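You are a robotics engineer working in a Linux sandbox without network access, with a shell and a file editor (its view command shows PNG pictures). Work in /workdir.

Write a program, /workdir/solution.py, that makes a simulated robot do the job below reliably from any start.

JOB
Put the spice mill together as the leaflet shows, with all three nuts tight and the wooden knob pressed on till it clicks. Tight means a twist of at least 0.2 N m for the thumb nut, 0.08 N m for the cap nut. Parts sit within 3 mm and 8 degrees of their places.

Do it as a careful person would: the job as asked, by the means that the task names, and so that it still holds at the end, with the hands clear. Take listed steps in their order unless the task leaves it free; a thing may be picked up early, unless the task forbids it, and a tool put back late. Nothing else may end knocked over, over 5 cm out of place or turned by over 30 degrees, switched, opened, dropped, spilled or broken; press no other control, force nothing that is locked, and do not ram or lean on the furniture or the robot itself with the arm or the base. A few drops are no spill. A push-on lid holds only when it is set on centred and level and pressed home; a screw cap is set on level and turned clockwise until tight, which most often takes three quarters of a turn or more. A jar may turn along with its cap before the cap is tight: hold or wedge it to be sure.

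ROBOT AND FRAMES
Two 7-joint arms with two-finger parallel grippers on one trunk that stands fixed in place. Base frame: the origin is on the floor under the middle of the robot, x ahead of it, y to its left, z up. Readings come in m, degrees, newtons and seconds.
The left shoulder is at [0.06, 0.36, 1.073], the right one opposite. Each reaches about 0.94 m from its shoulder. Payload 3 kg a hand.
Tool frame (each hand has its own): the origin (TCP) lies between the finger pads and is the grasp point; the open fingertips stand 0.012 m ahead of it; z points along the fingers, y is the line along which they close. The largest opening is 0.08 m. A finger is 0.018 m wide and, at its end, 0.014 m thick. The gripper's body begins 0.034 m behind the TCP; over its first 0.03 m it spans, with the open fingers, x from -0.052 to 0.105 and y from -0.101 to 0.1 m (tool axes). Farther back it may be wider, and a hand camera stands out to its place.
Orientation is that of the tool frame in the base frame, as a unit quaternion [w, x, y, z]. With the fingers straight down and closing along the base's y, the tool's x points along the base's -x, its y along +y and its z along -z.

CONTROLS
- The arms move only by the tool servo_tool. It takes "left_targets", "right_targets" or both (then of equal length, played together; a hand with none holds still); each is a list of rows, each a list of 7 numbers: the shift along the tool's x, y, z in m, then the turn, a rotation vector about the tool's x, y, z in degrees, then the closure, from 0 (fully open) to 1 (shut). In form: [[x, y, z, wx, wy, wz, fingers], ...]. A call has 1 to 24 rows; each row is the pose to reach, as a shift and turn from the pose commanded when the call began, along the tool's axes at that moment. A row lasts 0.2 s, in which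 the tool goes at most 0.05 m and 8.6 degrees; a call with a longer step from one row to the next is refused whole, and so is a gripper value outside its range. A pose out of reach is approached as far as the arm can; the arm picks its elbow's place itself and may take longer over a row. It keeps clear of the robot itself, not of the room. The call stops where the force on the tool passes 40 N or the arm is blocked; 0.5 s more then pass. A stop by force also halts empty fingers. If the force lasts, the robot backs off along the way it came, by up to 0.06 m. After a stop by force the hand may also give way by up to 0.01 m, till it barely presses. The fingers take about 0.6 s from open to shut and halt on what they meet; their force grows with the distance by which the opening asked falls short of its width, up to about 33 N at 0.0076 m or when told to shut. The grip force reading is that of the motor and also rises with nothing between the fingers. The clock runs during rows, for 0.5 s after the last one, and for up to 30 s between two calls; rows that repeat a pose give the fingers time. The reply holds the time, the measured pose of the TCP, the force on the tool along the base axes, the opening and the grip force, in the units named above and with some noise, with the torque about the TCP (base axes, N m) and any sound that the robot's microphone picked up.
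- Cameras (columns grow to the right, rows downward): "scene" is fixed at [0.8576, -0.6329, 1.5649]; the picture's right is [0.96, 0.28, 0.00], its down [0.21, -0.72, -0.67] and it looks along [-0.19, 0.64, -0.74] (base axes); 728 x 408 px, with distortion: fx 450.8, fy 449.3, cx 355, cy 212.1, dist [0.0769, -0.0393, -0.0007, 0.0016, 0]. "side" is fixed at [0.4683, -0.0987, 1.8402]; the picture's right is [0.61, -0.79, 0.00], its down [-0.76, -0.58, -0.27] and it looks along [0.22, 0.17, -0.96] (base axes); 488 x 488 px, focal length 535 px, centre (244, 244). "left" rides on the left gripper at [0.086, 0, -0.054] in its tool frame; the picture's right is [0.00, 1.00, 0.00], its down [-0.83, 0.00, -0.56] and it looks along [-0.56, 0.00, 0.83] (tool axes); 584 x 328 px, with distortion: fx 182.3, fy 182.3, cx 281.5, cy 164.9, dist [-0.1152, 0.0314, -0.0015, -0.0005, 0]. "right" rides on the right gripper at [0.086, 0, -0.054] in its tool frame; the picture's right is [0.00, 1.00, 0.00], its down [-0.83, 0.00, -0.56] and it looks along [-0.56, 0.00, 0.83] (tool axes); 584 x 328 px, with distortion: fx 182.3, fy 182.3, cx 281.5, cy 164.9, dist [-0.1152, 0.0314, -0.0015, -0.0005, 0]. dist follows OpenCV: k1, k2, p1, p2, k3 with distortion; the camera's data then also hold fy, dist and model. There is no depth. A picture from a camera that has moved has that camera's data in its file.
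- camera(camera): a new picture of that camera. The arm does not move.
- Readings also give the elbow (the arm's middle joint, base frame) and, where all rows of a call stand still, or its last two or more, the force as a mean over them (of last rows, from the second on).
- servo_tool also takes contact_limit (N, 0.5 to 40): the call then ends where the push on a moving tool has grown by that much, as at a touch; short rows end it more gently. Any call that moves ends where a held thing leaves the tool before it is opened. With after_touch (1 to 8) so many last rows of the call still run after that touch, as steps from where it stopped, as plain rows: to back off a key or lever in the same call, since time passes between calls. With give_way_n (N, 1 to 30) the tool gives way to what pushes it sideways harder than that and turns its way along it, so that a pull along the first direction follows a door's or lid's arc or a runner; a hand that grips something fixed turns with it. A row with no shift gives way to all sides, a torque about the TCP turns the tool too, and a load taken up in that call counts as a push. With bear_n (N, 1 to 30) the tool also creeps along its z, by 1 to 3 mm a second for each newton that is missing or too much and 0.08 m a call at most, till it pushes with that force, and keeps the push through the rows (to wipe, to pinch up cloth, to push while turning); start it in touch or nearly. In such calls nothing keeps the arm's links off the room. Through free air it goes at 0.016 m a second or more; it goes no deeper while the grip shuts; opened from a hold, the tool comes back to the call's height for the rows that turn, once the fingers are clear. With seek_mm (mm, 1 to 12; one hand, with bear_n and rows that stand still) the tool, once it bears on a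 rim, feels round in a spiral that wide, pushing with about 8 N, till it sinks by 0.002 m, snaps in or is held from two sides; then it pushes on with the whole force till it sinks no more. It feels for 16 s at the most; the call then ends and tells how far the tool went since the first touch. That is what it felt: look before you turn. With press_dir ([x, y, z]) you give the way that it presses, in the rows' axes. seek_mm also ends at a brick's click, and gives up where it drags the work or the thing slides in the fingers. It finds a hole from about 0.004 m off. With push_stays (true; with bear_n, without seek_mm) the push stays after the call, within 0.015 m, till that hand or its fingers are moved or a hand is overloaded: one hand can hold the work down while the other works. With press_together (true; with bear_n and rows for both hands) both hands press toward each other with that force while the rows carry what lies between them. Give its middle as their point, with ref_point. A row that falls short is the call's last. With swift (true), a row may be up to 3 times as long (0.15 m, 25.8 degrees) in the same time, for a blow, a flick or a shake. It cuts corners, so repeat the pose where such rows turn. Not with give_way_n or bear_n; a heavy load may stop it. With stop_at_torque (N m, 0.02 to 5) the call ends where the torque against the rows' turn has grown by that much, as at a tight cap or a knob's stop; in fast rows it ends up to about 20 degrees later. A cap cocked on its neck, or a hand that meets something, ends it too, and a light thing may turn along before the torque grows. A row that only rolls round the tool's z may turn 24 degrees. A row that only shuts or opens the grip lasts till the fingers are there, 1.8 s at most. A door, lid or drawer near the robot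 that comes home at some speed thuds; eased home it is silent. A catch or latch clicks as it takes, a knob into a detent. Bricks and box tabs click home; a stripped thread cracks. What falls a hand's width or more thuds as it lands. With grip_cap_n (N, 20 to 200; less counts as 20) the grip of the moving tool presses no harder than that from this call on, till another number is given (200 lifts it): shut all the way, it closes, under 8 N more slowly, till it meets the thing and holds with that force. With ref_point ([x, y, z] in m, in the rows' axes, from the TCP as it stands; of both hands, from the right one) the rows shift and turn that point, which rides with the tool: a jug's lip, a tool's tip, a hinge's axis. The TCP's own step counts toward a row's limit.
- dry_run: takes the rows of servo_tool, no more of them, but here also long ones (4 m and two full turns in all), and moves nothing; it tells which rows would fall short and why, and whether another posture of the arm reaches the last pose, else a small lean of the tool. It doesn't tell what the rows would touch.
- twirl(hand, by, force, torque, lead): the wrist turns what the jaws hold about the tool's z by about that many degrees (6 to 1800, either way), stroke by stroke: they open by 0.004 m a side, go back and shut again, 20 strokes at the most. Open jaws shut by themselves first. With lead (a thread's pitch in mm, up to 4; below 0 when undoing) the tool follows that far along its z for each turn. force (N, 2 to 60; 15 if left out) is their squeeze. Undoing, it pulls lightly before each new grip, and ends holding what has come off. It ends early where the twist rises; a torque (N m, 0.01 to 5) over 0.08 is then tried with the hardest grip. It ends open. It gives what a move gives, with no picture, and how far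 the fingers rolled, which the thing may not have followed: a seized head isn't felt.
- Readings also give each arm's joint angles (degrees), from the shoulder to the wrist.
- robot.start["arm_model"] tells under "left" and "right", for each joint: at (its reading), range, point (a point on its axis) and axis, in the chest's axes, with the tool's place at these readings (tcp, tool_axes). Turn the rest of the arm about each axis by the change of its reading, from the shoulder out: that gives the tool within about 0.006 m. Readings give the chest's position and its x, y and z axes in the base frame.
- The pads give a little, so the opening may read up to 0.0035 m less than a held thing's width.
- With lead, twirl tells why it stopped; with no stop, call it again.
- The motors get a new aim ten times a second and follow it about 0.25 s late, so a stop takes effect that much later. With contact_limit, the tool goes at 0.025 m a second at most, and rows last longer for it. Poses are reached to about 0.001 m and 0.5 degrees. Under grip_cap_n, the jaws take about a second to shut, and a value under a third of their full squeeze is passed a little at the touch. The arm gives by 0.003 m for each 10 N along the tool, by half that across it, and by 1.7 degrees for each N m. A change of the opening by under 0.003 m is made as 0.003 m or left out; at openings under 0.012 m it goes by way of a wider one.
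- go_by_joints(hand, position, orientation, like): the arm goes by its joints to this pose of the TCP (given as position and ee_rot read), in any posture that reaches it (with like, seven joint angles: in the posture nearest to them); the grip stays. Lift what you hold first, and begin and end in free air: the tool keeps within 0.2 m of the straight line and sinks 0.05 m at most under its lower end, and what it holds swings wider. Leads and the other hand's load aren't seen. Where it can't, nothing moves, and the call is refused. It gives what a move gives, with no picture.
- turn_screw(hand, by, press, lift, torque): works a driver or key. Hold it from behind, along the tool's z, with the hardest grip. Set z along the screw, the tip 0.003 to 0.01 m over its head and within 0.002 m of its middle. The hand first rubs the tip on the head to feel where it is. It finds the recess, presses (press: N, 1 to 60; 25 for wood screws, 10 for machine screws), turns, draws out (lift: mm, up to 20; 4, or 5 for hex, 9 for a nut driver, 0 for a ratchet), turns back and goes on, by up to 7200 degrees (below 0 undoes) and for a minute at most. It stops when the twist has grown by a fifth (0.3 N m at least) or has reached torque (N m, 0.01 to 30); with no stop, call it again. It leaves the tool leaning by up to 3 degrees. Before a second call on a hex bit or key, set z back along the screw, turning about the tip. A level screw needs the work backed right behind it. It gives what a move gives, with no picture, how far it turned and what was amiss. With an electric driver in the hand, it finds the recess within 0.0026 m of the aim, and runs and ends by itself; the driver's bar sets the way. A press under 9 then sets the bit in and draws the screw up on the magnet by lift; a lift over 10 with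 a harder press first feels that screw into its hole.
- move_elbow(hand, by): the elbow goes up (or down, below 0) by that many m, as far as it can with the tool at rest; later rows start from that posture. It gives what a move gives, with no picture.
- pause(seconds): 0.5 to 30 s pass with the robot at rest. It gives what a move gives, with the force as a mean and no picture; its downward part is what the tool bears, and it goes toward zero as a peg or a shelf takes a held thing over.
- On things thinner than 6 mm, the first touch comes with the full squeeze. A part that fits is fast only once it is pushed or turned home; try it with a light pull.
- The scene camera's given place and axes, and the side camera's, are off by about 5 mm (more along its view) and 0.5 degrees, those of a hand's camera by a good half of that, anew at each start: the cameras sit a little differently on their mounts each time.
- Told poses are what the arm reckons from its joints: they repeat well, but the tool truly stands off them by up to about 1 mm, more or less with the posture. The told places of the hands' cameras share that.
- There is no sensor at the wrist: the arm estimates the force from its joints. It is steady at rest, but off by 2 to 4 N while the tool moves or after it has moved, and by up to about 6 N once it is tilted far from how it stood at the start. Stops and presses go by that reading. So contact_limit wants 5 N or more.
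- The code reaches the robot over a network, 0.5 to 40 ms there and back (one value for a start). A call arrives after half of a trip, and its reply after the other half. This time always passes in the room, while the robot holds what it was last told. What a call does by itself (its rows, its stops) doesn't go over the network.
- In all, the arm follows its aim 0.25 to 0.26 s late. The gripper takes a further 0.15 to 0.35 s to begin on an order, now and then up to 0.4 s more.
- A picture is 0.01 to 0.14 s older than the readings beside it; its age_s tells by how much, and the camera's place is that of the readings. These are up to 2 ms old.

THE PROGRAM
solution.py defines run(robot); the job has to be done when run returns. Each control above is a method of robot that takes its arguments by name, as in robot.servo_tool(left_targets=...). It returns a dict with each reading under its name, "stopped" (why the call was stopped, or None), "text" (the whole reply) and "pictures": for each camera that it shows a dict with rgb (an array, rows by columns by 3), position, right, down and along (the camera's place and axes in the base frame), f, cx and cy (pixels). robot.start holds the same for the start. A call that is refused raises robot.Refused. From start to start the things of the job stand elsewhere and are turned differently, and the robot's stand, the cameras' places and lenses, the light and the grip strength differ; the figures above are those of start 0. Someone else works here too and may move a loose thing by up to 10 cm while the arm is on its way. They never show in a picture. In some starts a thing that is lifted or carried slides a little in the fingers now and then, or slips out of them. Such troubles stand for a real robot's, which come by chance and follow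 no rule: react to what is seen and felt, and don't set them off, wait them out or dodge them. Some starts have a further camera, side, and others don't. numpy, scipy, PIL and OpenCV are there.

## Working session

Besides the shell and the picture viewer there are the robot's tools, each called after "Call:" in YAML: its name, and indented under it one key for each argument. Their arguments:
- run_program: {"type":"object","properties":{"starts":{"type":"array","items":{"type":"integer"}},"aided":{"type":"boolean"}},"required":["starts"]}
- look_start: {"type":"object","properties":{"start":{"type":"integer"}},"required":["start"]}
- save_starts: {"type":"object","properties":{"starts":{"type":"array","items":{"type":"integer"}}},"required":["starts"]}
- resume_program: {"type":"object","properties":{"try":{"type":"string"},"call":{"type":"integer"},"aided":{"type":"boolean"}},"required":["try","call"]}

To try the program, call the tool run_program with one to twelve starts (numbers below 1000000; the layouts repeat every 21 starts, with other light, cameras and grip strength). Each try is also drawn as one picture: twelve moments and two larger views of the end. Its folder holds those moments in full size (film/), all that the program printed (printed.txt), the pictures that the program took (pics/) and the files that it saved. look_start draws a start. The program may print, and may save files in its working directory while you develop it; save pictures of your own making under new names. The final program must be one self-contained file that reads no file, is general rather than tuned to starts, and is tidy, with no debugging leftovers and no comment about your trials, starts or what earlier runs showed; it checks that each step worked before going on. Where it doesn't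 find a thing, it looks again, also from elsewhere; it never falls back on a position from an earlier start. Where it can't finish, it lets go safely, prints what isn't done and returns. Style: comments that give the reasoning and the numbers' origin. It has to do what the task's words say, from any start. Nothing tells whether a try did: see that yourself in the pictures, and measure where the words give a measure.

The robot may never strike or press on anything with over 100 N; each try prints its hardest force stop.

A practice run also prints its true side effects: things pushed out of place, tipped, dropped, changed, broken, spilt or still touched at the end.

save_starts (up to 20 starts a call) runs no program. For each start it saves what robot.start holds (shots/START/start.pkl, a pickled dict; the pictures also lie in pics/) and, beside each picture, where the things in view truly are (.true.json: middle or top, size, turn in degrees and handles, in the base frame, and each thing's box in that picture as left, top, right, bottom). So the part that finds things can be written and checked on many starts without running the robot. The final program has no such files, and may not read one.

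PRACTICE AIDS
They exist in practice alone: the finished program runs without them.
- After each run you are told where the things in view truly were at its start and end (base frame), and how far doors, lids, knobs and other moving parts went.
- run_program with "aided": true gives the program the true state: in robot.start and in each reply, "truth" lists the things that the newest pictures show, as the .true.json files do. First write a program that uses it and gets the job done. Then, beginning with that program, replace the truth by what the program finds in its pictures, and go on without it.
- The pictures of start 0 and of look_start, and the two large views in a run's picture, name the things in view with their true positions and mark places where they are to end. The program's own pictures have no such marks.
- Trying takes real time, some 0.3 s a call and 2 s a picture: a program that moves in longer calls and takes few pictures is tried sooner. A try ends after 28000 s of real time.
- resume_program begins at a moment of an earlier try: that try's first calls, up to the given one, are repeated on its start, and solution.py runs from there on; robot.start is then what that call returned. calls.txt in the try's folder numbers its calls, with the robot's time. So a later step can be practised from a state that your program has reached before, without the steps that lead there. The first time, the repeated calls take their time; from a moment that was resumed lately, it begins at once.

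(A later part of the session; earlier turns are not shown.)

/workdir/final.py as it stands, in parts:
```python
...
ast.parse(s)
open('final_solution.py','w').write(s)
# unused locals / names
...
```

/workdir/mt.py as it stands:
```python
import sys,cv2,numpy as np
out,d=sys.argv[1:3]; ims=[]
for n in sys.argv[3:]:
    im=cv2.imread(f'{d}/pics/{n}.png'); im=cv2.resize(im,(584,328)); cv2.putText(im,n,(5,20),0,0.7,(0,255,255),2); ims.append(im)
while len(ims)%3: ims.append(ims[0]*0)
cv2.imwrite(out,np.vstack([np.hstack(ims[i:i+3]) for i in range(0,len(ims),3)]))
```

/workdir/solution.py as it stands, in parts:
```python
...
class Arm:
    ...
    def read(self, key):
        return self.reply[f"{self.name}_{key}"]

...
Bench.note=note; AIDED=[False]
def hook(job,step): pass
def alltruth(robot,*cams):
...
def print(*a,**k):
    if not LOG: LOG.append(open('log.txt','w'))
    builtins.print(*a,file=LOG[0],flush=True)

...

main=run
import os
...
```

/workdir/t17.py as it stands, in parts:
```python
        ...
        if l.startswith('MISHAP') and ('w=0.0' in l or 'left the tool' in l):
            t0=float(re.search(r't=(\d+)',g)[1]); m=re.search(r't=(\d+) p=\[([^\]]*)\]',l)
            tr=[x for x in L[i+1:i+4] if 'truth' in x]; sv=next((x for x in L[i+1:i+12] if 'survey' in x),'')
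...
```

```bash
cd /workdir && cat src/e_plan.py
```

```text
class Hold:
    """A way to hold a part: the tool's pose in the part's axes, the part's width there, and the turns
    about the part's own axis at which the same hold can be taken. cost ranks it among the others."""

    def __init__(self, tool, width, turns, cost):
        self.tool, self.width, self.turns, self.cost = tool, width, turns, cost


ALL_ROUND = range(0, 360, 10)


def pinches(width, point, tilts, turns=ALL_ROUND, toward=0, cost=0.0):
    """Holds with upright pads and the TCP at point. The first tilt is the best."""
    return [Hold(Pose(point, pointing(toward, tilt)), width, turns, cost + abs(tilt - tilts[0]) / 15) for tilt in tilts]


class Part:
    """One thing on the table. period is the turn after which it looks the same (10 stands for round) and seat
    its place in the case's axes. Counted from that place upward, it begins to go over the shaft or a stud
    at entry, can last catch on something at ledge, and is let go at short. girths tell where it can be pinched
    when it has fallen over: a point, the line of the pinch (None: across its axis) and the width there."""

    def __init__(self, name, shape, material, period, seat=None, entry=0, ledge=0, short=0, holds=(), girths=()):
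        self.name, self.shape, self.material, self.period = name, shape, material, period
        self.seat = None if seat is None else Pose(seat)
        self.entry, self.ledge, self.short = entry, ledge, short
        self.holds, self.spare_holds, self.girths = holds, (), girths
        self.long, self.reversible = shape in (SHAFT, BRIDGE, CRANK), shape in (RING, BRIDGE, SPACER)  # reversible: the same either way up
        self.pose, self.taken_from, self.turned = None, None, 0.0
        self.seated, self.astray = False, False  # astray: it may have fallen over

    @property
    def tipped(self):
        return self.pose.lean > 12

    @cached_property
    def rests(self):
        return [rest for rest in rests(self.shape, self.period) if rest.lean < 170 or not self.reversible]

    @cached_property
    def props(self):
        """How it may come to lie on its neighbours: if it is long, with one end raised, or level on a nut or on the holder."""
        sloping = [self.rests[0].turned(Y, slope) for slope in (-22, -14, -7, 7, 14, 22) if self.long]
        return [*(pose.shifted(-Z * pose(self.shape.points)[:, 2].min()) for pose in sloping), *(self.rests[0].shifted(Z * up) for up in (13, 23))]


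def make_parts():
    """All things, the large and plainly coloured ones first: in this order they are looked for."""
    # At a tilt of 35 degrees the hand's camera looks straight down, past the held part onto its seat.
    # A tilted fingertip's lowest corner lies 15 mm under the TCP; the heights keep it 1.5 mm or more over the table
    # and over what lies round the seat. Cone and ring go 80 mm down the shaft, which passes the palm at 42 degrees.
    tilts, along_bar = (35, 45, 25, 15), (10, 0, 20, 30, 40, -10, -20)
    # The hopper is wider than the jaws, so they take its wall, which leans by 21 degrees, at the rim.
    rim = [Hold(Pose([-38.5, 0, 38.9], turn(Y, -21) @ pointing(side, 38)), 4.0, ALL_ROUND, 0) for side in (-90, 90)]
    bar = [hold for x in (-28, 0, 28) for hold in pinches(26, (x, 0, 16.7), along_bar, (0, 180))]
    # The crank's hub turns in the fingers until it lies flat on them, at 30 degrees to its arm.
    hub = pinches(23.4, (0, 0, 16.7), along_bar, (-30, 30, 150, 210)) + pinches(25.5, (0, 0, 16.7), along_bar, (0, 180), cost=3)

    def girths(level, width, height):
        return [((0, 0, level), None, width), ((0, 0, height / 2), Z, height)]

    def thumb_nut(name, stud):
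        return Part(name, NUT, "brass", 10, (stud, 0, 150), 10, 10, 6, pinches(26.8, (0, 0, 19), (*tilts, 0)), girths(10, 26.8, 15))

    parts = [Part("case", CASE, "dark wood", 360), Part("leaflet", LEAFLET, None, 360),
             Part("hopper", HOPPER, "brass", 10, (0, 0, 97), 95, 8, 0, rim, [((0, 0, 5), None, 60)]),
             Part("holder", HOLDER, "pale wood", 90),
             Part("shaft", SHAFT, "rod", 10, (0, 0, 60.5), 20, 20, 0, pinches(9.4, (0, 0, 100), tilts),
                  [((0, 0, level), None, 9.4) for level in (98, 62, 8)]),
             Part("drawer", DRAWER, "pale wood", 360, (0, -52, 14), 0, 0, 0, pinches(59, (0, -4.5, 30), (45, 35), [0], 90),
                  [((0, 41, 14), X, 52), ((0, 12, 24), X, 52), ((0, 81.5, 30), Y, 3.5)]),
             Part("bridge", BRIDGE, "iron", 180, (0, 0, 140), 52, 20, 0, bar),
             Part("crank", CRANK, "red", 360, (0, 0, 172), 20, 9, 0, hub, [((85, 0, 22), X, 5.5)]),
             Part("spacer", SPACER, "blue", 10, (0, 0, 160), 32, 11, 0, pinches(27.8, (0, 0, 17), tilts), girths(6, 27.8, 12)),
             Part("ring", RING, "steel", 60, (0, 0, 84), 108, 9, 0, pinches(44.6, (0, -6, 26), (42, 50), range(0, 360, 60), 90), girths(10.6, 48, 21.3)),
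             Part("bush", BUSH, "bronze", 10, (0, 0, 140), 52, 10, 0, pinches(23.4, (0, 0, 26.5), tilts), [*girths(15, 23.4, 20), ((0, 0, 4), None, 15.5)]),
             thumb_nut("thumb nut", STUDS[0]), thumb_nut("second thumb nut", STUDS[1]),
             # The crank's far end gives by 10 mm under a light push, so the knob goes below its seat.
             Part("knob", KNOB, "pale wood", 10, (85, 0, 182), 16, 5, -5, pinches(25.8, (0, 0, 33), tilts), girths(26, 25.8, 34)),
             Part("cap nut", CAP, "iron", 10, (0, 0, 182), 10, 10, 6, pinches(26.2, (0, 0, 19), (*tilts, 0)), girths(8, 26.2, 21)),
             # Held low on its taper, the cone is let go on the shaft's hexagon and slides the rest of the way.
             Part("cone", CONE, "steel", 60, (0, 0, 84), 108, 17, 6, pinches(25.5, (-6, 0, 21), (42, 50), range(0, 360, 5)), girths(9, 26, 24))]
    parts = {part.name: part for part in parts}
    parts["crank"].spare_holds = [hold for toward in range(0, 360, 30) for hold in pinches(5.9, (85, 0, 27), (35, 45), [0], toward)]
    parts["drawer"].spare_holds = [hold for toward in (90, 270) for y in (25, 70) for hold in pinches(52, (0, y, 31), (20, 0, 40), [0], toward)]
    return parts


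def fallen_holds(part, pose):
    """The holds on a part that has fallen over and lies at pose. The pad's middle is at a girth or, near the table, its lowest corner."""
    holds, axis, walls = [], pose.R[:, 2], pose(part.shape.walls)
    for point, line, width in part.girths if pose.lean > 12 else ():
        if line is not None:
            lines = [pose.R @ line] * int(abs(pose.R[2] @ line) < 0.4)
        else:
            lines = [np.cross(Z, axis)] if flat(axis) > 0.5 else [heading(angle) for angle in range(0, 180, 15)]
        # Beyond these tilts the camera or the housing opposite it meets the table.
        for across, side, tilt in itertools.product(lines, (-90, 90), (-30, -15, 0, 20, 35, 50)):
            R, corner = pointing(bearing(across) + side, tilt), np.array([-9 * np.sign(tilt), 0, 12])
            inward = np.array([0, 0, 4]) - corner
            on_pad = corner + inward * min(1, (pose(point)[2] - TABLE - 1.5) / (R @ inward)[2])
            tool = Pose(pose(point) - R @ on_pad, R)
            # The pads must not overlap a shoulder that is wider than the girth.
            x, y, z = abs(tool.inverse()(walls) - Z * 1.5).T
            if not ((x < 9) & (z < 10.5) & (y > width / 2 + 2) & (y < opening_for(width) / 2)).any():
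                holds.append(Hold(pose.inverse() @ tool, width, [0], 0))
    return holds


def on_edge(point, R):
    """The tool's pose with axes R that has the lowest edge of the tilted fingertips at point."""
    return Pose(point - R @ [-9, 0, 12], R)


def hand_boxes(opening):
    """The hand as boxes (lowest and highest corner) in the tool's axes; the fingertips come first."""
    half = opening / 2
    fingers = [((-x, half, z0), (x, half + y, z1)) for x, y, z0, z1 in
               ((9, 14, -9, 12), (9.5, 17.5, -14, -9), (10, 21.5, -19, -14), (11, 26, -36, -19))]
    boxes = [box for low, high in fingers for box in ((low, high), ((low[0], -high[1], low[2]), (high[0], -low[1], high[2])))]
    return np.array(boxes + [((-17, -101, -70), (17, 101, -34)), ((-32, -103, -110), (32, 103, -70)),  # palm
                             ((-53, -35, -95), (-17, 35, -44)),  # the housing opposite the camera
                             ((17, -16, -80), (80, 16, -65)), ((78, -14, -80), (106, 14, -46)),  # camera
                             ((-50, -50, -260), (50, 50, -110))], float)  # wrist


def hand_points(tool, opening):
    """Points at most 5 mm apart in as much of the hand as is low enough to meet a part on the table."""
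    grids = [np.meshgrid(*(np.linspace(a, b, int((b - a) / 5) + 2) for a, b in zip(*box))) for box in hand_boxes(opening)]
    points = tool(np.vstack([np.stack(grid, -1).reshape(-1, 3) for grid in grids]))
    return points[points[:, 2] < TABLE + 50]


def gap(pose, boxes, cloud, within=25.0):
    """The least distance, up to within, between boxes that stand at pose and the points of cloud."""
    points = pose.inverse()(cloud)
    points = points[((points > boxes[:, 0].min(0) - within) & (points < boxes[:, 1].max(0) + within)).all(1)]
    for low, high in boxes if len(points) else ():
        outside = np.maximum(np.maximum(low - points, points - high), 0)
        within = min(within, float(np.sqrt(np.einsum("ij,ij->i", outside, outside).min())))
    return within


def wrist_of(arm, tool):
    back = arm.shoulder - tool.p
    return tool.p - tool.R[:, 2] * 207 + 88 * unit(back - tool.R[:, 2] * (back @ tool.R[:, 2]))


def wrist_gap(arm, tool, cloud):
    """The wrist's joints fill a ball of 75 mm, and the forearm joins them from the side, up to 125 mm from its middle."""
    wrist = wrist_of(arm, tool)
    side = 70 * unit(np.cross(wrist - arm.shoulder, Z))
    return min(float(np.linalg.norm(cloud - middle, axis=1).min(initial=500.0)) - radius
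               for middle, radius in ((wrist, 75), (wrist + side, 55), (wrist - side, 55)))


def headroom(tool, boxes):
    """How far the lowest corner of boxes, which stand at tool, is over the table."""
    return tool(np.stack([np.where(corner, boxes[:, 1], boxes[:, 0]) for corner in itertools.product((0, 1), repeat=3)]))[..., 2].min() - TABLE


def room(arm, tool, opening, cloud, way=Z):
    """The least gap between the hand and the points of cloud or the table, as it comes to tool from along way."""
    boxes = hand_boxes(opening)
    cloud = cloud[np.hypot(*(cloud - tool.p)[:, :2].T) < 330]
    gaps = [gap(tool.shifted(way * lift), boxes, cloud, 10) for lift in (0, 8, 20, 40, 70, 110)]
    # The fingertips are meant to come within 1.5 mm of the table.
    tips = np.inf if headroom(tool, boxes[:8]) > 0.5 else 0
    return min(tips, headroom(tool, boxes[8:]), wrist_gap(arm, tool, cloud), *gaps)


def wrist_bend(arm, tool):
    """Roughly the sixth joint's angle with the elbow up, from the upper arm's 327 mm and the forearm's 393 mm."""
    out = heading(bearing(tool.p - arm.shoulder))
    wrist = wrist_of(arm, tool) - arm.shoulder
    span = np.linalg.norm(wrist)
    inner = np.arccos(np.clip((393 ** 2 + span ** 2 - 327 ** 2) / (2 * 393 * span), -1, 1))
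    return 78 + np.degrees(np.arcsin(wrist[2] / span) - inner - np.arctan2(tool.R[:, 2] @ out, -tool.R[2, 2]))


def strain(arm, tool):
    """How ill a pose suits the arm; infinite where it is out of reach, near the wrist's dead zone or too far from upright."""
    length = max(stretch(arm.shoulder, tool.shifted(Z * lift)) for lift in (0, 60))
    twist = (arm.winding(tool) - bearing(tool.p - arm.shoulder)) * arm.side
    if length > 714 or not -35 < twist < 290 or tool.lean < 118 or abs(tool.R[2, 1]) > 0.5:
        return np.inf
    # The sixth joint ends at -33 degrees. At 0 the wrist is straight, and may flip over and wind up to its stops;
    # fingers that point down, or to the arm's own side, keep it bent.
    bend = wrist_bend(arm, tool)
    aside = np.degrees(np.arcsin(tool.R[:, 2] @ heading(bearing(tool.p - arm.shoulder) + 90 * arm.side)))
    risk = max(18 - max(bend, aside), 0) / 8 + max(-18 - bend, 0) / 6
    return max(length - 690, 0) / 10 + abs(twist - 15) / 60 + risk + arm.stalls * (2 * risk + 2)


def effort(arm, tool, opening, cloud, way=Z, wanted=7.0):
    """The cost of bringing the hand to tool: its strain, and each millimetre of room that is lacking."""
    cost = strain(arm, tool)
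    if cost < np.inf:
        free = room(arm, tool, opening, cloud, way)
        cost += max(wanted - free, 0) if free > 1.2 else np.inf
    return cost


class Plan:
    """One move of a part: the arm, the tool's pose in the part's axes, the jaws' width and where the part goes."""

    def __init__(self, cost, arm, grip, width, goal):
        self.cost, self.arm, self.grip, self.width, self.goal = cost, arm, grip, width, goal


def opening_for(width):
    return min(80.0, width + 16)


def approach(pose, tool):
    """The way back from a grip on a part at pose. Fingers come straight down to what stands, and along their own line to what has fallen."""
    return -tool.R[:, 2] if pose.lean > 12 else Z


def grips(arms, part, pose, cloud, holds):
    """The holds that can be taken on part at pose, as {(arm, hold): {turn: cost}}."""
    def cost(arm, hold, angle):
        tool, opening = pose @ Pose.upright((0, 0, 0), angle) @ hold.tool, opening_for(hold.width)
        way = approach(pose, tool)
        total = effort(arm, tool, opening, cloud, way)
        if way is not Z and total < np.inf:
            own = pose(part.shape.walls)
            if room(arm, tool, opening, own, way) < 1.2 or effort(arm, tool.shifted(way * 48), opening, np.vstack([cloud, own])) == np.inf:
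                return np.inf
        return total

    holds = [hold for hold in holds if gap(hold.tool, hand_boxes(0)[8:], part.shape.walls) > 3]
    found = {(arm, hold): {angle: cost(arm, hold, angle) for angle in hold.turns} for arm in arms for hold in holds}
    found = {key: {angle: cost for angle, cost in costs.items() if cost < np.inf} for key, costs in found.items()}
    return {key: costs for key, costs in found.items() if costs}


def plans(part, takes, goal, cloud, way=Z):
    """The moves that bring part from one of the grips in takes to goal, or to a pose that looks like it; best first."""
    found = []
    for (arm, hold), costs in takes.items():
        placing = {}
        for (angle, cost), spin in itertools.product(costs.items(), range(0, 360, part.period)):
            total = (angle + spin) % 360
            if total not in placing:
                placing[total] = effort(arm, goal @ Pose.upright((0, 0, 0), total) @ hold.tool, hold.width + 5, cloud, way, 5.0)
            if placing[total] < np.inf:
                found.append((cost + placing[total] + hold.cost, arm, hold, angle, spin))
    found.sort(key=lambda option: option[0])
    return [Plan(cost, arm, Pose.upright((0, 0, 0), angle) @ hold.tool, hold.width, goal.turned(Z, spin))
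            for cost, arm, hold, angle, spin in found[:200]]
```

```bash
cd /workdir && cat > t49.py <<'E'
import re,glob,numpy as np
rows=[]
for f in sorted(glob.glob('runs/0*/log.txt')):
    n=int(f[5:8])
    sol=open(f.replace('log.txt','solution.py')).read() if glob.glob(f.replace('log.txt','solution.py')) else ''
    if 'def hook(job,step): pass' not in sol or sol.count('def hook')>1 or 'main=run' not in sol or 'DROP' in open(f).read(): continue
    L=open(f).read().splitlines()
    picks=sum('grasped' in l for l in L); k=0
    for i,l in enumerate(L):
        if l.startswith('MISHAP') and ('lost' in l):
            k+=1
            g=[m for m in L[:i] if 'grasped' in m][-1]; pl=[m for m in L[:i] if m.startswith('plan')][-1]
            P=lambda s: np.array(re.search(r'p=\[([^\]]*)\]',s).group(1).split(),float); T=lambda s: float(re.search(r't=(\d+)',s).group(1))
            tr=[m for m in L[i:i+4] if 'truth' in m]
            print(f[5:-8],pl.split(' at')[0][5:].ljust(10),'grasp',P(g).round(),'lost',P(l).round(),'dt',T(l)-T(g),'|',' ; '.join(t.split('|')[0][10:] for t in tr))
    rows.append((f,picks,k))
print(len(rows),sum(r[1] for r in rows),sum(r[2] for r in rows),np.bincount([r[2] for r in rows]))
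E
python3 t49.py | cut -c1-190
```

```text
031_start4 ring       grasp [635. 339. 766.] lost [717. 139. 987.] dt 6.0 | ring [662. 222. 738.] tilt 78 
031_start4 ring       grasp [666. 216. 765.] lost [665. 217. 832.] dt 3.0 | ring [669. 217. 740.] tilt 90 
031_start4 hopper     grasp [903. 267. 779.] lost [902. 267. 897.] dt 4.0 | hopper [914. 268. 740.] tilt 0 
031_start4 crank      grasp [678. -99. 757.] lost [678. -99. 882.] dt 3.0 | crank [701.8 -59.6 740. ] tilt 0 
033_start21 hopper     grasp [911. 377. 779.] lost [844. 270. 999.] dt 5.0 | hopper [666. 479. 739.] tilt 145 
033_start24 cone       grasp [733. 313. 761.] lost [738. 311. 804.] dt 231.0 | cone [744. 313. 760.] tilt 12 
033_start40 ring       grasp [686. 314. 766.] lost [687. 314. 860.] dt 3.0 | ring [605. 293. 740.] tilt 180 
033_start41 cone       grasp [646. 157. 761.] lost [646. 156. 866.] dt 3.0 | cone [651. 160. 740.] tilt 0 
033_start41 ring       grasp [632. 374. 766.] lost [633. 374. 789.] dt 1.0 | ring [638. 381. 740.] tilt 0 
033_start41 bush       grasp [ 692. -104.  766.] lost [ 693. -104.  791.] dt 1.0 | bush [ 695. -103.  740.] tilt 0 
034_start49 bush       grasp [783. -60. 767.] lost [758. -51. 822.] dt 4.0 | bush [776. -55. 739.] tilt 17 
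034_start49 bridge     grasp [ 826. -130.  757.] lost [628. 212. 882.] dt 8.0 | bridge [631. 241. 740.] tilt 2 
034_start49 crank      grasp [608.  35. 756.] lost [608.  36. 868.] dt 4.0 | crank [607.4  59.4 740. ] tilt 0 
034_start56 thumb nut  grasp [ 728. -143.  759.] lost [ 729. -142.  784.] dt 1.0 | thumb nut [ 723. -145.  740.] tilt 0  ; second thumb nut [ 723. -145.  740.] tilt 0 
034_start57 ring       grasp [680. 345. 766.] lost [678. 346. 964.] dt 4.0 | ring [680. 330. 740.] tilt 1 
034_start59 bridge     grasp [ 838. -153.  757.] lost [ 839. -153.  782.] dt 1.0 | bridge [ 839. -126.  740.] tilt 0 
035_start64 thumb nut  grasp [ 719. -202.  758.] lost [ 720. -202.  989.] dt 4.0 | thumb nut [ 683. -225.  740.] tilt 179  ; second thumb nut [ 683. -225.  740.] tilt 180 
035_start67 ring       grasp [636. 338. 766.] lost [636. 338. 874.] dt 3.0 | ring [597. 321. 740.] tilt 0 
035_start67 bush       grasp [690. 174. 767.] lost [690. 175. 792.] dt 2.0 | bush [685. 124. 740.] tilt 179 
035_start68 crank      grasp [588. -27. 757.] lost [587. -27. 811.] dt 2.0 | crank [571.8 -18.9 740. ] tilt 0 
035_start68 cone       grasp [781. 335. 761.] lost [781. 334. 996.] dt 5.0 | cone [788. 337. 744.] tilt 0 
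035_start74 shaft      grasp [856. 184. 848.] lost [ 788.   61. 1023.] dt 5.0 | shaft [803.  96. 823.] tilt 7 
035_start79 bridge     grasp [618. 177. 757.] lost [618. 177. 865.] dt 3.0 | bridge [644. 176. 740.] tilt 0 
039_start129 cone       grasp [734. 311. 761.] lost [734. 311. 939.] dt 4.0 | cone [755. 185. 740.] tilt 0 
039_start129 bush       grasp [830. -62. 766.] lost [ 830.  -63. 1000.] dt 4.0 | bush [ 798. -110.  740.] tilt 169 
039_start137 crank      grasp [643. -22. 756.] lost [642. -22. 779.] dt 1.0 | crank [643.1 -21.8 740. ] tilt 0 
040_start129 cone       grasp [733. 311. 762.] lost [736.  74. 853.] dt 32.0 | cone [753.  63. 818.] tilt 47 
040_start129 ring       grasp [620. 344. 767.] lost [ 654.  267. 1001.] dt 7.0 | ring [648. 288. 753.] tilt 0 
040_start153 bridge     grasp [ 828. -133.  756.] lost [ 829. -134.  862.] dt 4.0 | bridge [ 834. -119.  740.] tilt 0 
041_start159 ring       grasp [683. 319. 766.] lost [ 710.  232. 1000.] dt 6.0 | ring [665. 295. 742.] tilt 2 
041_start159 bush       grasp [874. -36. 766.] lost [874. -36. 886.] dt 3.0 | bush [912.  -4. 740.] tilt 173 
041_start165 crank      grasp [597. -44. 757.] lost [598. -45. 848.] dt 3.0 | crank [590.9 -41.8 740. ] tilt 0 
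041_start166 hopper     grasp [932. 293. 779.] lost [933. 293. 991.] dt 4.0 | hopper [866. 225. 740.] tilt 156 
042_start159 cone       grasp [699. 233. 761.] lost [699. 233. 857.] dt 3.0 | cone [632. 251. 740.] tilt 180 
042_start159 cone       grasp [617. 259. 757.] lost [616. 258. 826.] dt 3.0 | cone [566. 282. 740.] tilt 2 
042_start159 second thumb nut grasp [ 798. -293.  759.] lost [ 798. -294.  784.] dt 2.0 | thumb nut [750. 145. 896.] tilt 0  ; second thumb nut [ 790. -300.  740.] tilt 0 
042_start159 knob       grasp [ 627. -162.  773.] lost [671. -74. 926.] dt 6.0 | knob [673. -74. 740.] tilt 0 
042_start170 spacer     grasp [ 674. -168.  757.] lost [ 691. -127.  812.] dt 5.0 | spacer [ 687. -138.  740.] tilt 0 
042_start171 hopper     grasp [812. 410. 779.] lost [774. 362. 834.] dt 4.0 | hopper [841. 372. 740.] tilt 0 
042_start171 second thumb nut grasp [ 740. -210.  760.] lost [ 739. -210.  814.] dt 3.0 | thumb nut [755. 119. 896.] tilt 0  ; second thumb nut [ 799. -179.  740.] tilt 180 
042_start173 crank      grasp [588. -27. 756.] lost [588. -27. 782.] dt 1.0 | crank [587.4 -27.5 740. ] tilt 0 
042_start173 crank      grasp [640. -69. 757.] lost [640. -69. 946.] dt 4.0 | crank [644.   51.2 735. ] tilt 93 
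042_start176 cone       grasp [766. 353. 760.] lost [766. 353. 831.] dt 4.0 | cone [773. 345. 740.] tilt 0 
043_start182 second thumb nut grasp [ 797. -233.  759.] lost [ 737. -180.  815.] dt 5.0 | thumb nut [ 735. -179.  740.] tilt 0  ; second thumb nut [740.  99. 896.] tilt 0 
043_start182 second thumb nut grasp [ 734. -179.  759.] lost [ 734. -178.  784.] dt 2.0 | thumb nut [ 735. -179.  740.] tilt 0  ; second thumb nut [740.  99. 896.] tilt 0 
043_start183 bush       grasp [ 764. -109.  766.] lost [ 764. -101. 1002.] dt 5.0 | bush [775. -97. 733.] tilt 44 
043_start184 hopper     grasp [878. 357. 779.] lost [ 761.  198. 1013.] dt 8.0 | hopper [617. 184. 721.] tilt 48 
044_start194 ring       grasp [688. 356. 766.] lost [ 714.  193. 1001.] dt 8.0 | ring [650. 240. 737.] tilt 20 
044_start194 bridge     grasp [615. 173. 757.] lost [615. 173. 906.] dt 4.0 | bridge [610. 184. 740.] tilt 180 
044_start197 spacer     grasp [740. -92. 757.] lost [740. -93. 990.] dt 4.0 | spacer [745. -89. 740.] tilt 0 
044_start229 thumb nut  grasp [ 713. -108.  759.] lost [ 713. -108.  784.] dt 1.0 | thumb nut [ 712. -109.  740.] tilt 0  ; second thumb nut [ 765. -266.  740.] tilt 0 
044_start229 second thumb nut grasp [ 764. -265.  759.] lost [ 760. -147.  815.] dt 5.0 | thumb nut [732. 133. 896.] tilt 0  ; second thumb nut [ 768. -175.  752.] tilt 0 
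048_start1014 thumb nut  grasp [ 857. -308.  759.] lost [ 857. -308.  814.] dt 3.0 | thumb nut [ 792. -202.  740.] tilt 0  ; second thumb nut [ 858. -308.  740.] tilt 2 
117 1579 53 [84 19 10  2  2]
```

```bash
cd /workdir && python3 mt.py o.png runs/047_start1017 738_left 742_left 759_right 762_right 765_right 787_left; sed -n '680,700p' runs/047_start1017/calls.txt | tr '\n' ';'; cat runs/047_start1017/pics/742_left.json
```

```text
680 1544.7 s servo_tool;681 1545.7 s servo_tool;682 1545.7 s camera;683 1547.5 s servo_tool;684 1547.5 s camera;685 1549.1 s servo_tool;686 1549.1 s camera;687 1549.9 s servo_tool;688 1550.6 s servo_tool;689 1551.3 s servo_tool;690 1553.0 s servo_tool;691 1554.5 s servo_tool;692 1554.9 s dry_run;693 1556.3 s servo_tool;694 1557.6 s servo_tool;695 1559.8 s servo_tool;696 1560.8 s pause;697 1562.0 s servo_tool;698 1563.3 s servo_tool;699 1563.4 s dry_run;700 1568.1 s servo_tool;{"position": [0.6165, -0.1593, 0.8665], "right": [-0.1705, -0.9853, -0.0069], "down": [-0.9852, 0.1707, -0.0199], "along": [0.0209, 0.0034, -0.9998], "f": 182.3, "cx": 281.5, "cy": 164.9, "fy": 182.3, "dist": [-0.1152, 0.0314, -0.0015, -0.0005, 0], "model": "radial", "age_s": 0.095}
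```

View /workdir/o.png

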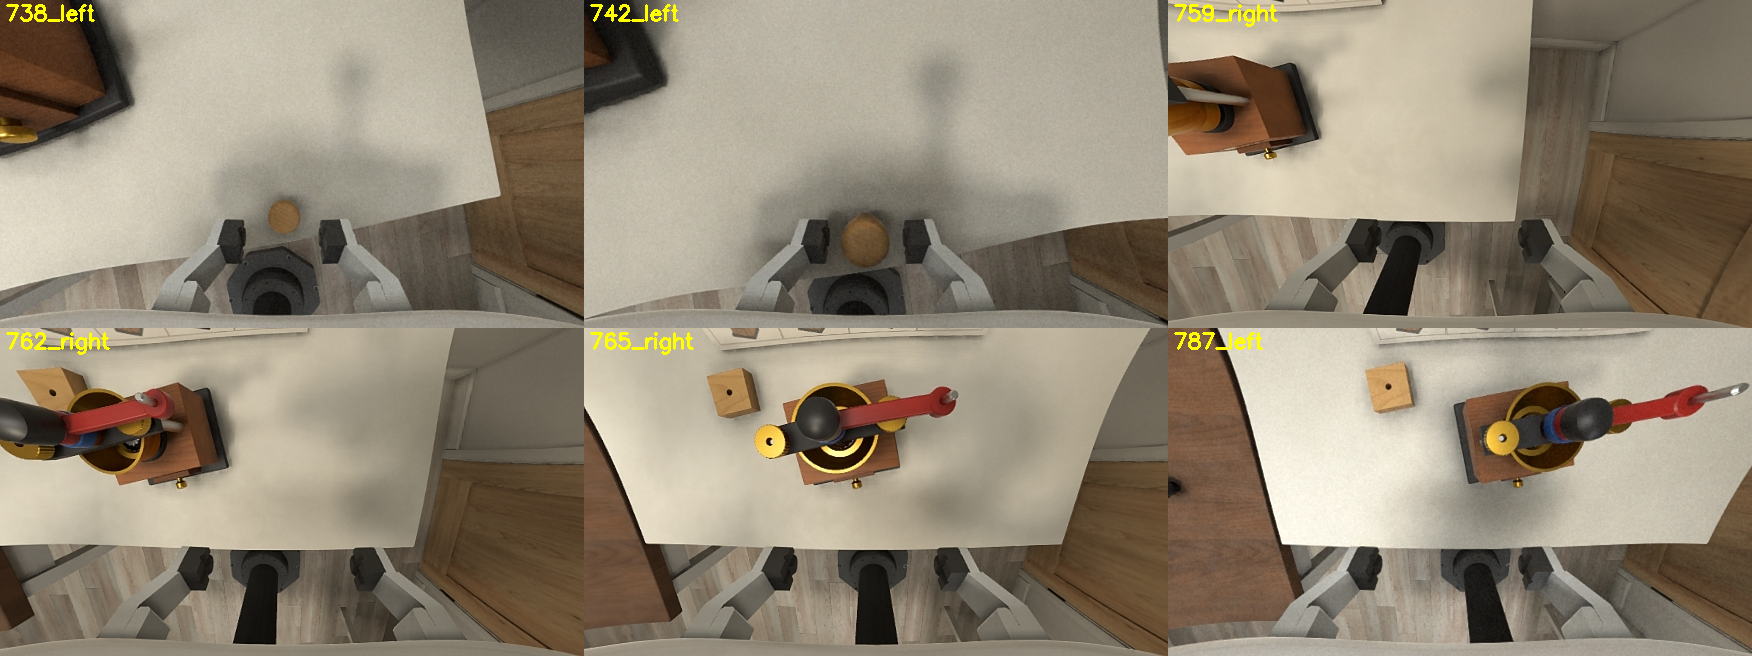

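```bash
cd /workdir && cat y5.py; echo ------; cat y7.py; echo ------; cat t48.py; cat ed.py; sed -n 125,150p src/d_arm.py; grep -n "def shows" -A14 src/c_view.py
```

```text
import os
START=int(os.getcwd().split('start')[-1]) if 'start' in os.getcwd() else -1
RNG=np.random.default_rng(START); DROP=set()
class GiveUp(BaseException): pass
_pick=Hands.pick
def pick(self,part,plan):
    ok=_pick(self,part,plan)
    if ok and part.name in DROP and not self.over_seat.__func__(self,type('P',(),dict(entry=part.entry,pose=plan.arm.pose@plan.arm.held,shape=part.shape,seat=part.seat))):
        DROP.discard(part.name); arm=plan.arm
        up=arm.pose.shifted(Z*(RNG.uniform(40,150)+(40 if part.name=='shaft' else 0)))
        while stretch(arm.shoulder,up)>690: up=up.shifted(-5*heading(bearing(up.p-arm.shoulder)))
        up=up.shifted((np.clip(up.p,[650,-300,0],[850,400,2000])-up.p))
        arm.move(arm.pose.shifted(Z*(up.p[2]-arm.pose.p[2]))); cloud=self.cloud(part)
        while self.clearance(arm,up,cloud)<20 and up.p[2]<1050: up=up.shifted(Z*10)
        self.go(arm,up)
        for _ in range(40):
            tilt=180-up.lean; spin=RNG.choice([-1,1])*RNG.uniform(25,70); end=up.turned(up.R[:,1],spin)
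            step=heading(RNG.uniform(0,360))*RNG.uniform(3,14)
            if strain(arm,end)<8 and min(self.clearance(arm,end.shifted(step*k),cloud) for k in (0,2,5))>15: break
        else: end=up; step=step*0
        arm.move(end); arm.closure=0.0
        arm.play([end.shifted(step*k) for k in range(1,6)]); arm.fingers(0)
        print('DROPPED',part.name,'from',end.p.round(),round(spin)); raise Mishap('forced drop')
    return ok
Hands.pick=pick
_survey=Eyes.survey
def survey(self):
    if self.setbacks>LIMIT: raise GiveUp()
    _survey(self)
Eyes.survey=survey; LIMIT=3
def try_fetch(job,part):
    plan=job.fetch(part,(job.case.pose@job.seat_of(part)).shifted(Z*part.short))
    job.set_down(plan.arm,part.taken_from); part.pose=Pose.upright(part.pose.p,part.pose.yaw)
def run(robot):
    AIDED[0]='truth' in robot.start; job=Job(robot); out=[]
    job.attempt(job.draw_case)
    others=[n for n,p in job.parts.items() if p.holds and n not in('shaft','drawer')]
    for name in (['drawer'] if RNG.random()<0.4 else [])+['shaft']+list(RNG.choice(others,NDROP,replace=False)):
        part=job.parts[name]; DROP.add(name); t0=max(a.reply['t'] for a in job.arms); print('=====',name)
        try:
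            if name=='shaft': ok=job.attempt(job.mount,part)
            elif name=='drawer': ok=job.attempt(job.slide_in,part) and job.attempt(job.push_home,part)
            else: ok=job.attempt(lambda:try_fetch(job,part))
        except GiveUp: ok=False
        except Exception: print(traceback.format_exc()); ok=False
        out.append(f"{name}:{'ok' if ok else 'FAIL'}{job.setbacks}"); print('RESULT',out[-1]); DROP.clear()
        if not ok:
            job.setbacks=0; job.finish()
            part.pose=part.pose or job.case.pose@part.seat; part.astray=False; part.seated=True
    job.finish(); builtins.print(' '.join(out))
NDROP=4
------

import os
START=int(os.getcwd().split('start')[-1]) if 'start' in os.getcwd() else -1
RNG=np.random.default_rng(START); DROP={}
class GiveUp(BaseException): pass
_pick=Hands.pick
def pick(self,part,plan):
    ok=_pick(self,part,plan)
    if ok and part.name in DROP:
        del DROP[part.name]; arm=plan.arm; cloud=self.cloud(part); here=arm.pose@arm.held
        near=sorted([o for o in self.standing(part) if o.shape not in (CASE,LEAFLET,SHAFT) and not o.seated and not o.tipped and not(o.shape is HOLDER and not self.parts['shaft'].seated)],key=lambda o:flat(o.pose(o.shape.middle)-here.p)+RNG.uniform(0,80))
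        for o in near[:4]:
            sk=o.pose(o.shape.skin); at=sk[RNG.integers(len(sk))]+heading(RNG.uniform(0,360))*RNG.uniform(0,6)
            up=arm.pose.shifted([*(at-here(part.shape.middle))[:2],0])
            while self.clearance(arm,up,cloud)<15 and up.p[2]<1000: up=up.shifted(Z*5)
            if strain(arm,up)<8: break
        self.go(arm,up); arm.closure=0.0; step=heading(RNG.uniform(0,360))*RNG.uniform(0,1.5)
        arm.play([up.shifted(step*k) for k in range(1,6)]); arm.fingers(0)
        ON[0]=o; print('DROPPED',part.name,'on',o.name,'from',up.p.round()); raise Mishap('forced drop')
    return ok
Hands.pick=pick; ON=[None]
_survey=Eyes.survey
def survey(self):
    if self.setbacks>LIMIT: raise GiveUp()
    _survey(self)
Eyes.survey=survey; LIMIT=5
def try_fetch(job,part):
    plan=job.fetch(part,(job.case.pose@job.seat_of(part)).shifted(Z*part.short)); arm=plan.arm
    if AIDED[0]:
        T=alltruth(job.robot,arm.name,'scene'); print('HELD',part.name,[k for k,P in T.items() if P.p[2]>758 and flat(P.p-arm.pose.p)<90 and k not in('shaft',)])
    places=job.free_places(type('P',(),dict(shape=part.shape,pose=part.taken_from))(),np.zeros((0,3)),Pose(),[part.taken_from.yaw])
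    goal=next((g for pl in places for _,g in pl if effort(arm,g@arm.held.inverse(),arm.width+6,job.cloud())<9),part.taken_from)
    job.set_down(arm,goal); part.pose=Pose.upright(part.pose.p,part.pose.yaw)
def run(robot):
    AIDED[0]='truth' in robot.start; job=Job(robot); out=[]
    job.attempt(job.draw_case); job.attempt(job.mount,job.parts['shaft'])
    others=[n for n,p in job.parts.items() if p.holds and n not in('shaft','drawer')]
    for name in RNG.choice(others,NDROP,replace=False):
        part=job.parts[name]; DROP[name]=1; print('=====',name)
        try: ok=job.attempt(lambda:try_fetch(job,part))
        except GiveUp: ok=False
        out.append(f"{name}/{ON[0] and ON[0].name}:{'ok' if ok else 'FAIL'}{job.setbacks}"); print('RESULT',out[-1]); DROP.clear()
        if not ok:
            job.setbacks=0; job.finish()
            for p in job.parts.values():
                if p.pose is None and p.seat: p.pose=job.case.pose@p.seat; p.astray=False; p.seated=True
    job.finish(); builtins.print(' '.join(out))
NDROP=6
------
import glob,re,sys
for d in sorted(glob.glob(f'runs/{sys.argv[1]}_start*')):
    for blk in open(d+'/log.txt').read().split('===== ')[1:]:
        res=re.search(r'RESULT (.*)',blk); name=blk.split('\n')[0].replace('second ','')
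        if not res or (len(sys.argv)>2 and sys.argv[2] not in res.group(1)): continue
        sv=re.search(r'survey t=.*?(\{.*\})',blk.split('DROPPED')[-1])
        ev=[]
        for l in blk.split('DROPPED')[-1].splitlines():
            if l.startswith('MISHAP') and 'forced' not in l: ev.append('!'+re.sub(r'the |Mishap|MISHAP |[()\'"]','',l.split(') [')[0])[:34])
            elif l.startswith('  stir '): ev.append('STIR'+('-inf' if 'inf' in l else ''))
            elif 'examined '+name in l.replace('second ',''):
                m=re.search(r'examined [a-z ]+ ([-\d.]+)',l); e=re.search(r'err \[([^\]]*)\] tilt (\d+)',l); z=re.search(r'lean (\d+)',l)
                ev.append(f"{m.group(1)}"+(f"(l{z.group(1)}/{e.group(2)},e{max(abs(float(x)) for x in e.group(1).split()):.0f})" if e else ''))
            elif l.startswith('  drag'): ev.append('DRAG')
            elif l.startswith('  grasped'): ev.append('G')
        print(d[-3:],res.group(1),sv and sv.group(1).replace(' ',''),' '.join(ev)[:330])
def sub(f,a,b,cnt=1):
    f='src/'+f if not f.startswith(('dv','y','src')) else f
    s=open(f).read(); assert a in s,(f,a); open(f,'w').write(s.replace(a,b,cnt))
def between(f,a,b,new):
    f='src/'+f if not f.startswith(('dv','y','src')) else f
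    s=open(f).read(); i=s.index(a); j=s.index(b,i+1) if b else len(s); open(f,'w').write(s[:i]+new+s[j:])
            return [*miss.p, *(3 * Rotation.from_matrix(miss.R).as_rotvec(degrees=True)), joints[2] / 50, joints[4] / 100]

        out = bearing(tool.p - self.shoulder)
        low, high = np.transpose(self.model["range"]) + [[4], [-4]]
        first = np.clip([-out * self.side, 45, 0, 85, 0, 30, (self.winding(tool) - out) * self.side - 180], low + 1, high - 1)
        best = least_squares(misses, first, bounds=(low, high), ftol=1e-3)
        return best.x if np.linalg.norm(best.fun[:6]) < 1 else None

    def unwind(self, goal):
        """Go to goal by the joints, into a plain posture; False if the robot finds no way."""
        joints, (x, y, z, w) = self.posture(goal), Rotation.from_matrix(goal.R).as_quat()
        try:
            self.reply = self.robot.go_by_joints(hand=self.name, position=(goal.p / 1000).tolist(), orientation=[float(c) for c in (w, x, y, z)],
                                                 **({} if joints is None else {"like": joints.tolist()}))
        except self.robot.Refused:
            return False
        return True

    def fingers(self, width, **options):
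        self.servo([[0.0] * 6 + [float(np.clip(1 - width / 80, 0, 1))]], **options)

    def look(self):
        picture = self.robot.camera(camera=self.name)["pictures"][self.name]
        return View(picture, self.mount, self.pose, self.width)
31:    def shows(self, points, hiding=(), border=4):
32-        """Which points lie in the picture, clear of the hand and of the (shape, pose) pairs in hiding."""
33-        pixel = self.project(points)
34-        ok = (pixel > border).all(-1) & (pixel < np.array(self.rgb.shape[1::-1]) - 1 - border).all(-1)
35-        if self.tool is not None:
36-            hiding = [*hiding, *((shape, self.tool @ pose) for shape, pose in hand_pieces(self.width))]
37-        for shape, pose in hiding:
38-            local = pose.inverse()
39-            ok[ok] = ~shape.blocks(local(points[ok]), local(self.camera.p), margin=1.0)
40-        return ok
41-
42-    def worth(self, points):
43-        """Near and steep views tell most about things on the table; 1 is straight down from 300 mm."""
44-        rays = self.camera.p - points
45-        return (300 * rays[..., 2] / (rays ** 2).sum(-1)) ** 2
```

```bash
cd /workdir && cat sim.py | head -80
```

```text
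# offline kinematic sim: real planning and sequencing, perfect-ish perception
import sys,types,glob,time,pickle,traceback,os
os.environ['OMP_NUM_THREADS']='1'; os.environ['OPENBLAS_NUM_THREADS']='1'
exec(open('lib.py').read())
LAY=pickle.load(open('layouts.pkl','rb')); LF=pickle.load(open('leaflets.pkl','rb'))
START=pickle.load(open('shots/0/start.pkl','rb')); START={k:v for k,v in START.items() if k!='pictures'}
PARTS=make_parts()
def show(P): return f"({P.p[0]:.0f},{P.p[1]:.0f}) y{P.yaw:.0f}"+(f" lean{P.lean:.0f}" if P.lean>5 else '')
def foot(n,P): return P(PARTS[n].shape.skin[::3])[:,:2]
def gapto(W,n,P):
    oth=np.vstack([foot(m,Q) for m,Q in W.items() if m!=n and m!='shaft'])
    return cKDTree(oth).query(foot(n,P))[0].min()
def layout(s,rng):
    if s<21:
        L=LAY[s]; W={n:Pose.upright([v[0],v[1],TABLE],v[2]) for n,v in L.items()}
        W.setdefault('holder',W['shaft']); W['leaflet']=Pose(*LF.get(s,LF[6]))
    else:
        W={'leaflet':Pose(*LF[rng.choice(list(LF))])}
        for n in ['case','shaft','drawer','hopper','bridge','crank','ring','cone','bush','spacer','thumb nut','second thumb nut','cap nut','knob']:
            a=np.array([LAY[k][n] for k in LAY]); m='holder' if n=='shaft' else n
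            for k in range(3000):
                v=rng.uniform(a.min(0),a.max(0)); P=Pose.upright([v[0],v[1],TABLE],v[2])
                if n=='case' and gapto(W,m,P)>8 or gapto(W,m,P)>22-k/200: break
            W[m]=P
    W['shaft']=W['holder'].shifted(Z*7); return W
class Refused(Exception): pass
class Robot:
    Refused=Refused
    def __init__(self,W,log):
        self.start=START; self.W=W; self.log=log; self.P={}; self.w={'left':80,'right':80}; self.att={}; self.t=0; self.hits=set()
        for n in self.w:
            w,x,y,z=START[n+'_ee_rot']; self.P[n]=Pose(np.array(START[n+'_position'])*1000,Rotation.from_quat([x,y,z,w]).as_matrix())
    def reply(self,**k):
        r={'stopped':None,'t':self.t,'heard':'snap',**k}
        for n,P in self.P.items():
            x,y,z,w=Rotation.from_matrix(P.R).as_quat()
            r.update({n+'_position':P.p/1000,n+'_ee_rot':[w,x,y,z],n+'_gripper_width':self.w[n]/1000,n+'_joint angles':[0,20,0,90,0,50,0]})
        return r
    def servo_tool(self,left_targets=None,right_targets=None,**o):
        n='left' if left_targets else 'right'; rows=left_targets or right_targets; P0=self.P[n]; sh=np.array([60,360*(1 if n=='left' else -1),1073.])
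        self.t+=0.5+0.2*len(rows)
        for r in rows:
            P=P0@Pose(np.array(r[:3])*1000,Rotation.from_rotvec(r[3:6],degrees=True).as_matrix())
            if stretch(sh,P)>722: self.log.append(f'<short {traceback.extract_stack()[-7].name}>'); return self.reply(**{'out of reach':1})
            self.P[n]=P
        if n in self.att:
            m,H=self.att[n]; new=self.P[n]@H
            if m=='case': self.move_case(new)
            else: self.W[m]=new
        want=80*(1-rows[-1][6])
        if n in self.att and want>self.w[n]+1: self.drop(self.att.pop(n)[0]); self.w[n]=want
        elif n not in self.att:
            self.w[n]=want
            fn=[f.name for f in traceback.extract_stack()]
            if want<1 and 'fingers' in fn and ('pick' in fn or fn[-4]=='draw_case' or fn[-4]=='aim'):
                m=self.job.target if 'pick' in fn else 'case' if fn[-4]=='draw_case' else 'crank'
                self.att[n]=(m,self.P[n].inverse()@self.W[m]); self.w[n]=self.job.tw if 'pick' in fn else 30 if m=='case' else 5
        return self.reply()
    def move_case(self,new):
        new=Pose.upright([*new.p[:2],TABLE],new.yaw); self.W['case']=new
    def drop(self,m):
        P=self.W[m]; part=PARTS[m]
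        if m=='case': return
        if P(part.shape.points)[:,2].min()<TABLE+12 and not (m in('shaft','drawer') and P.p[2]>TABLE+5 and P.lean<5):
            best=max(((rest,k) for rest in part.rests for k in range(0,360,part.period)),key=lambda o:max((o[0].R[2]@turn(Z,o[1])*s)@P.R[2] for s in (1,-1)[:1+part.reversible]))[0]
            yaw=P.yaw if best.lean<5 else bearing(P.R[:,2])-bearing(best.R[:,2]) if best.lean<175 else 0
            self.W[m]=Pose.upright([*P(part.shape.middle)[:2],TABLE],yaw)@best
    def dry_run(self,**k): return {}
    def pause(self,seconds): return self.reply()
    def go_by_joints(self,hand,position,orientation,like=None):
        w,x,y,z=orientation; self.P[hand]=Pose(np.array(position)*1000,Rotation.from_quat([x,y,z,w]).as_matrix()); return self.reply()
    def twirl(self,hand,by,**k): return self.reply(**{'fingers rolled':2300,'stopped':'torque asked'})
class Sim(Job):
    def noisy(self,n,s=0.6,a=1.0):
        P=self.robot.W[n]; return P.shifted([*self.rng.normal(0,s,2),0]).turned(Z,self.rng.normal(0,a)*(PARTS[n].period>10))
    def note(self,what,*x):
        L=self.robot.log
        if what=='plan' and x[1] is None and self.verbose: L.append(f'[no plan {x[0].name} {show(x[0].pose)}]')
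        if what=='plan' and x[1] is not None and x[1].cost>11: L.append(f'[{x[0].name} cost {x[1].cost:.0f}]')
        if what=='mishap':
```

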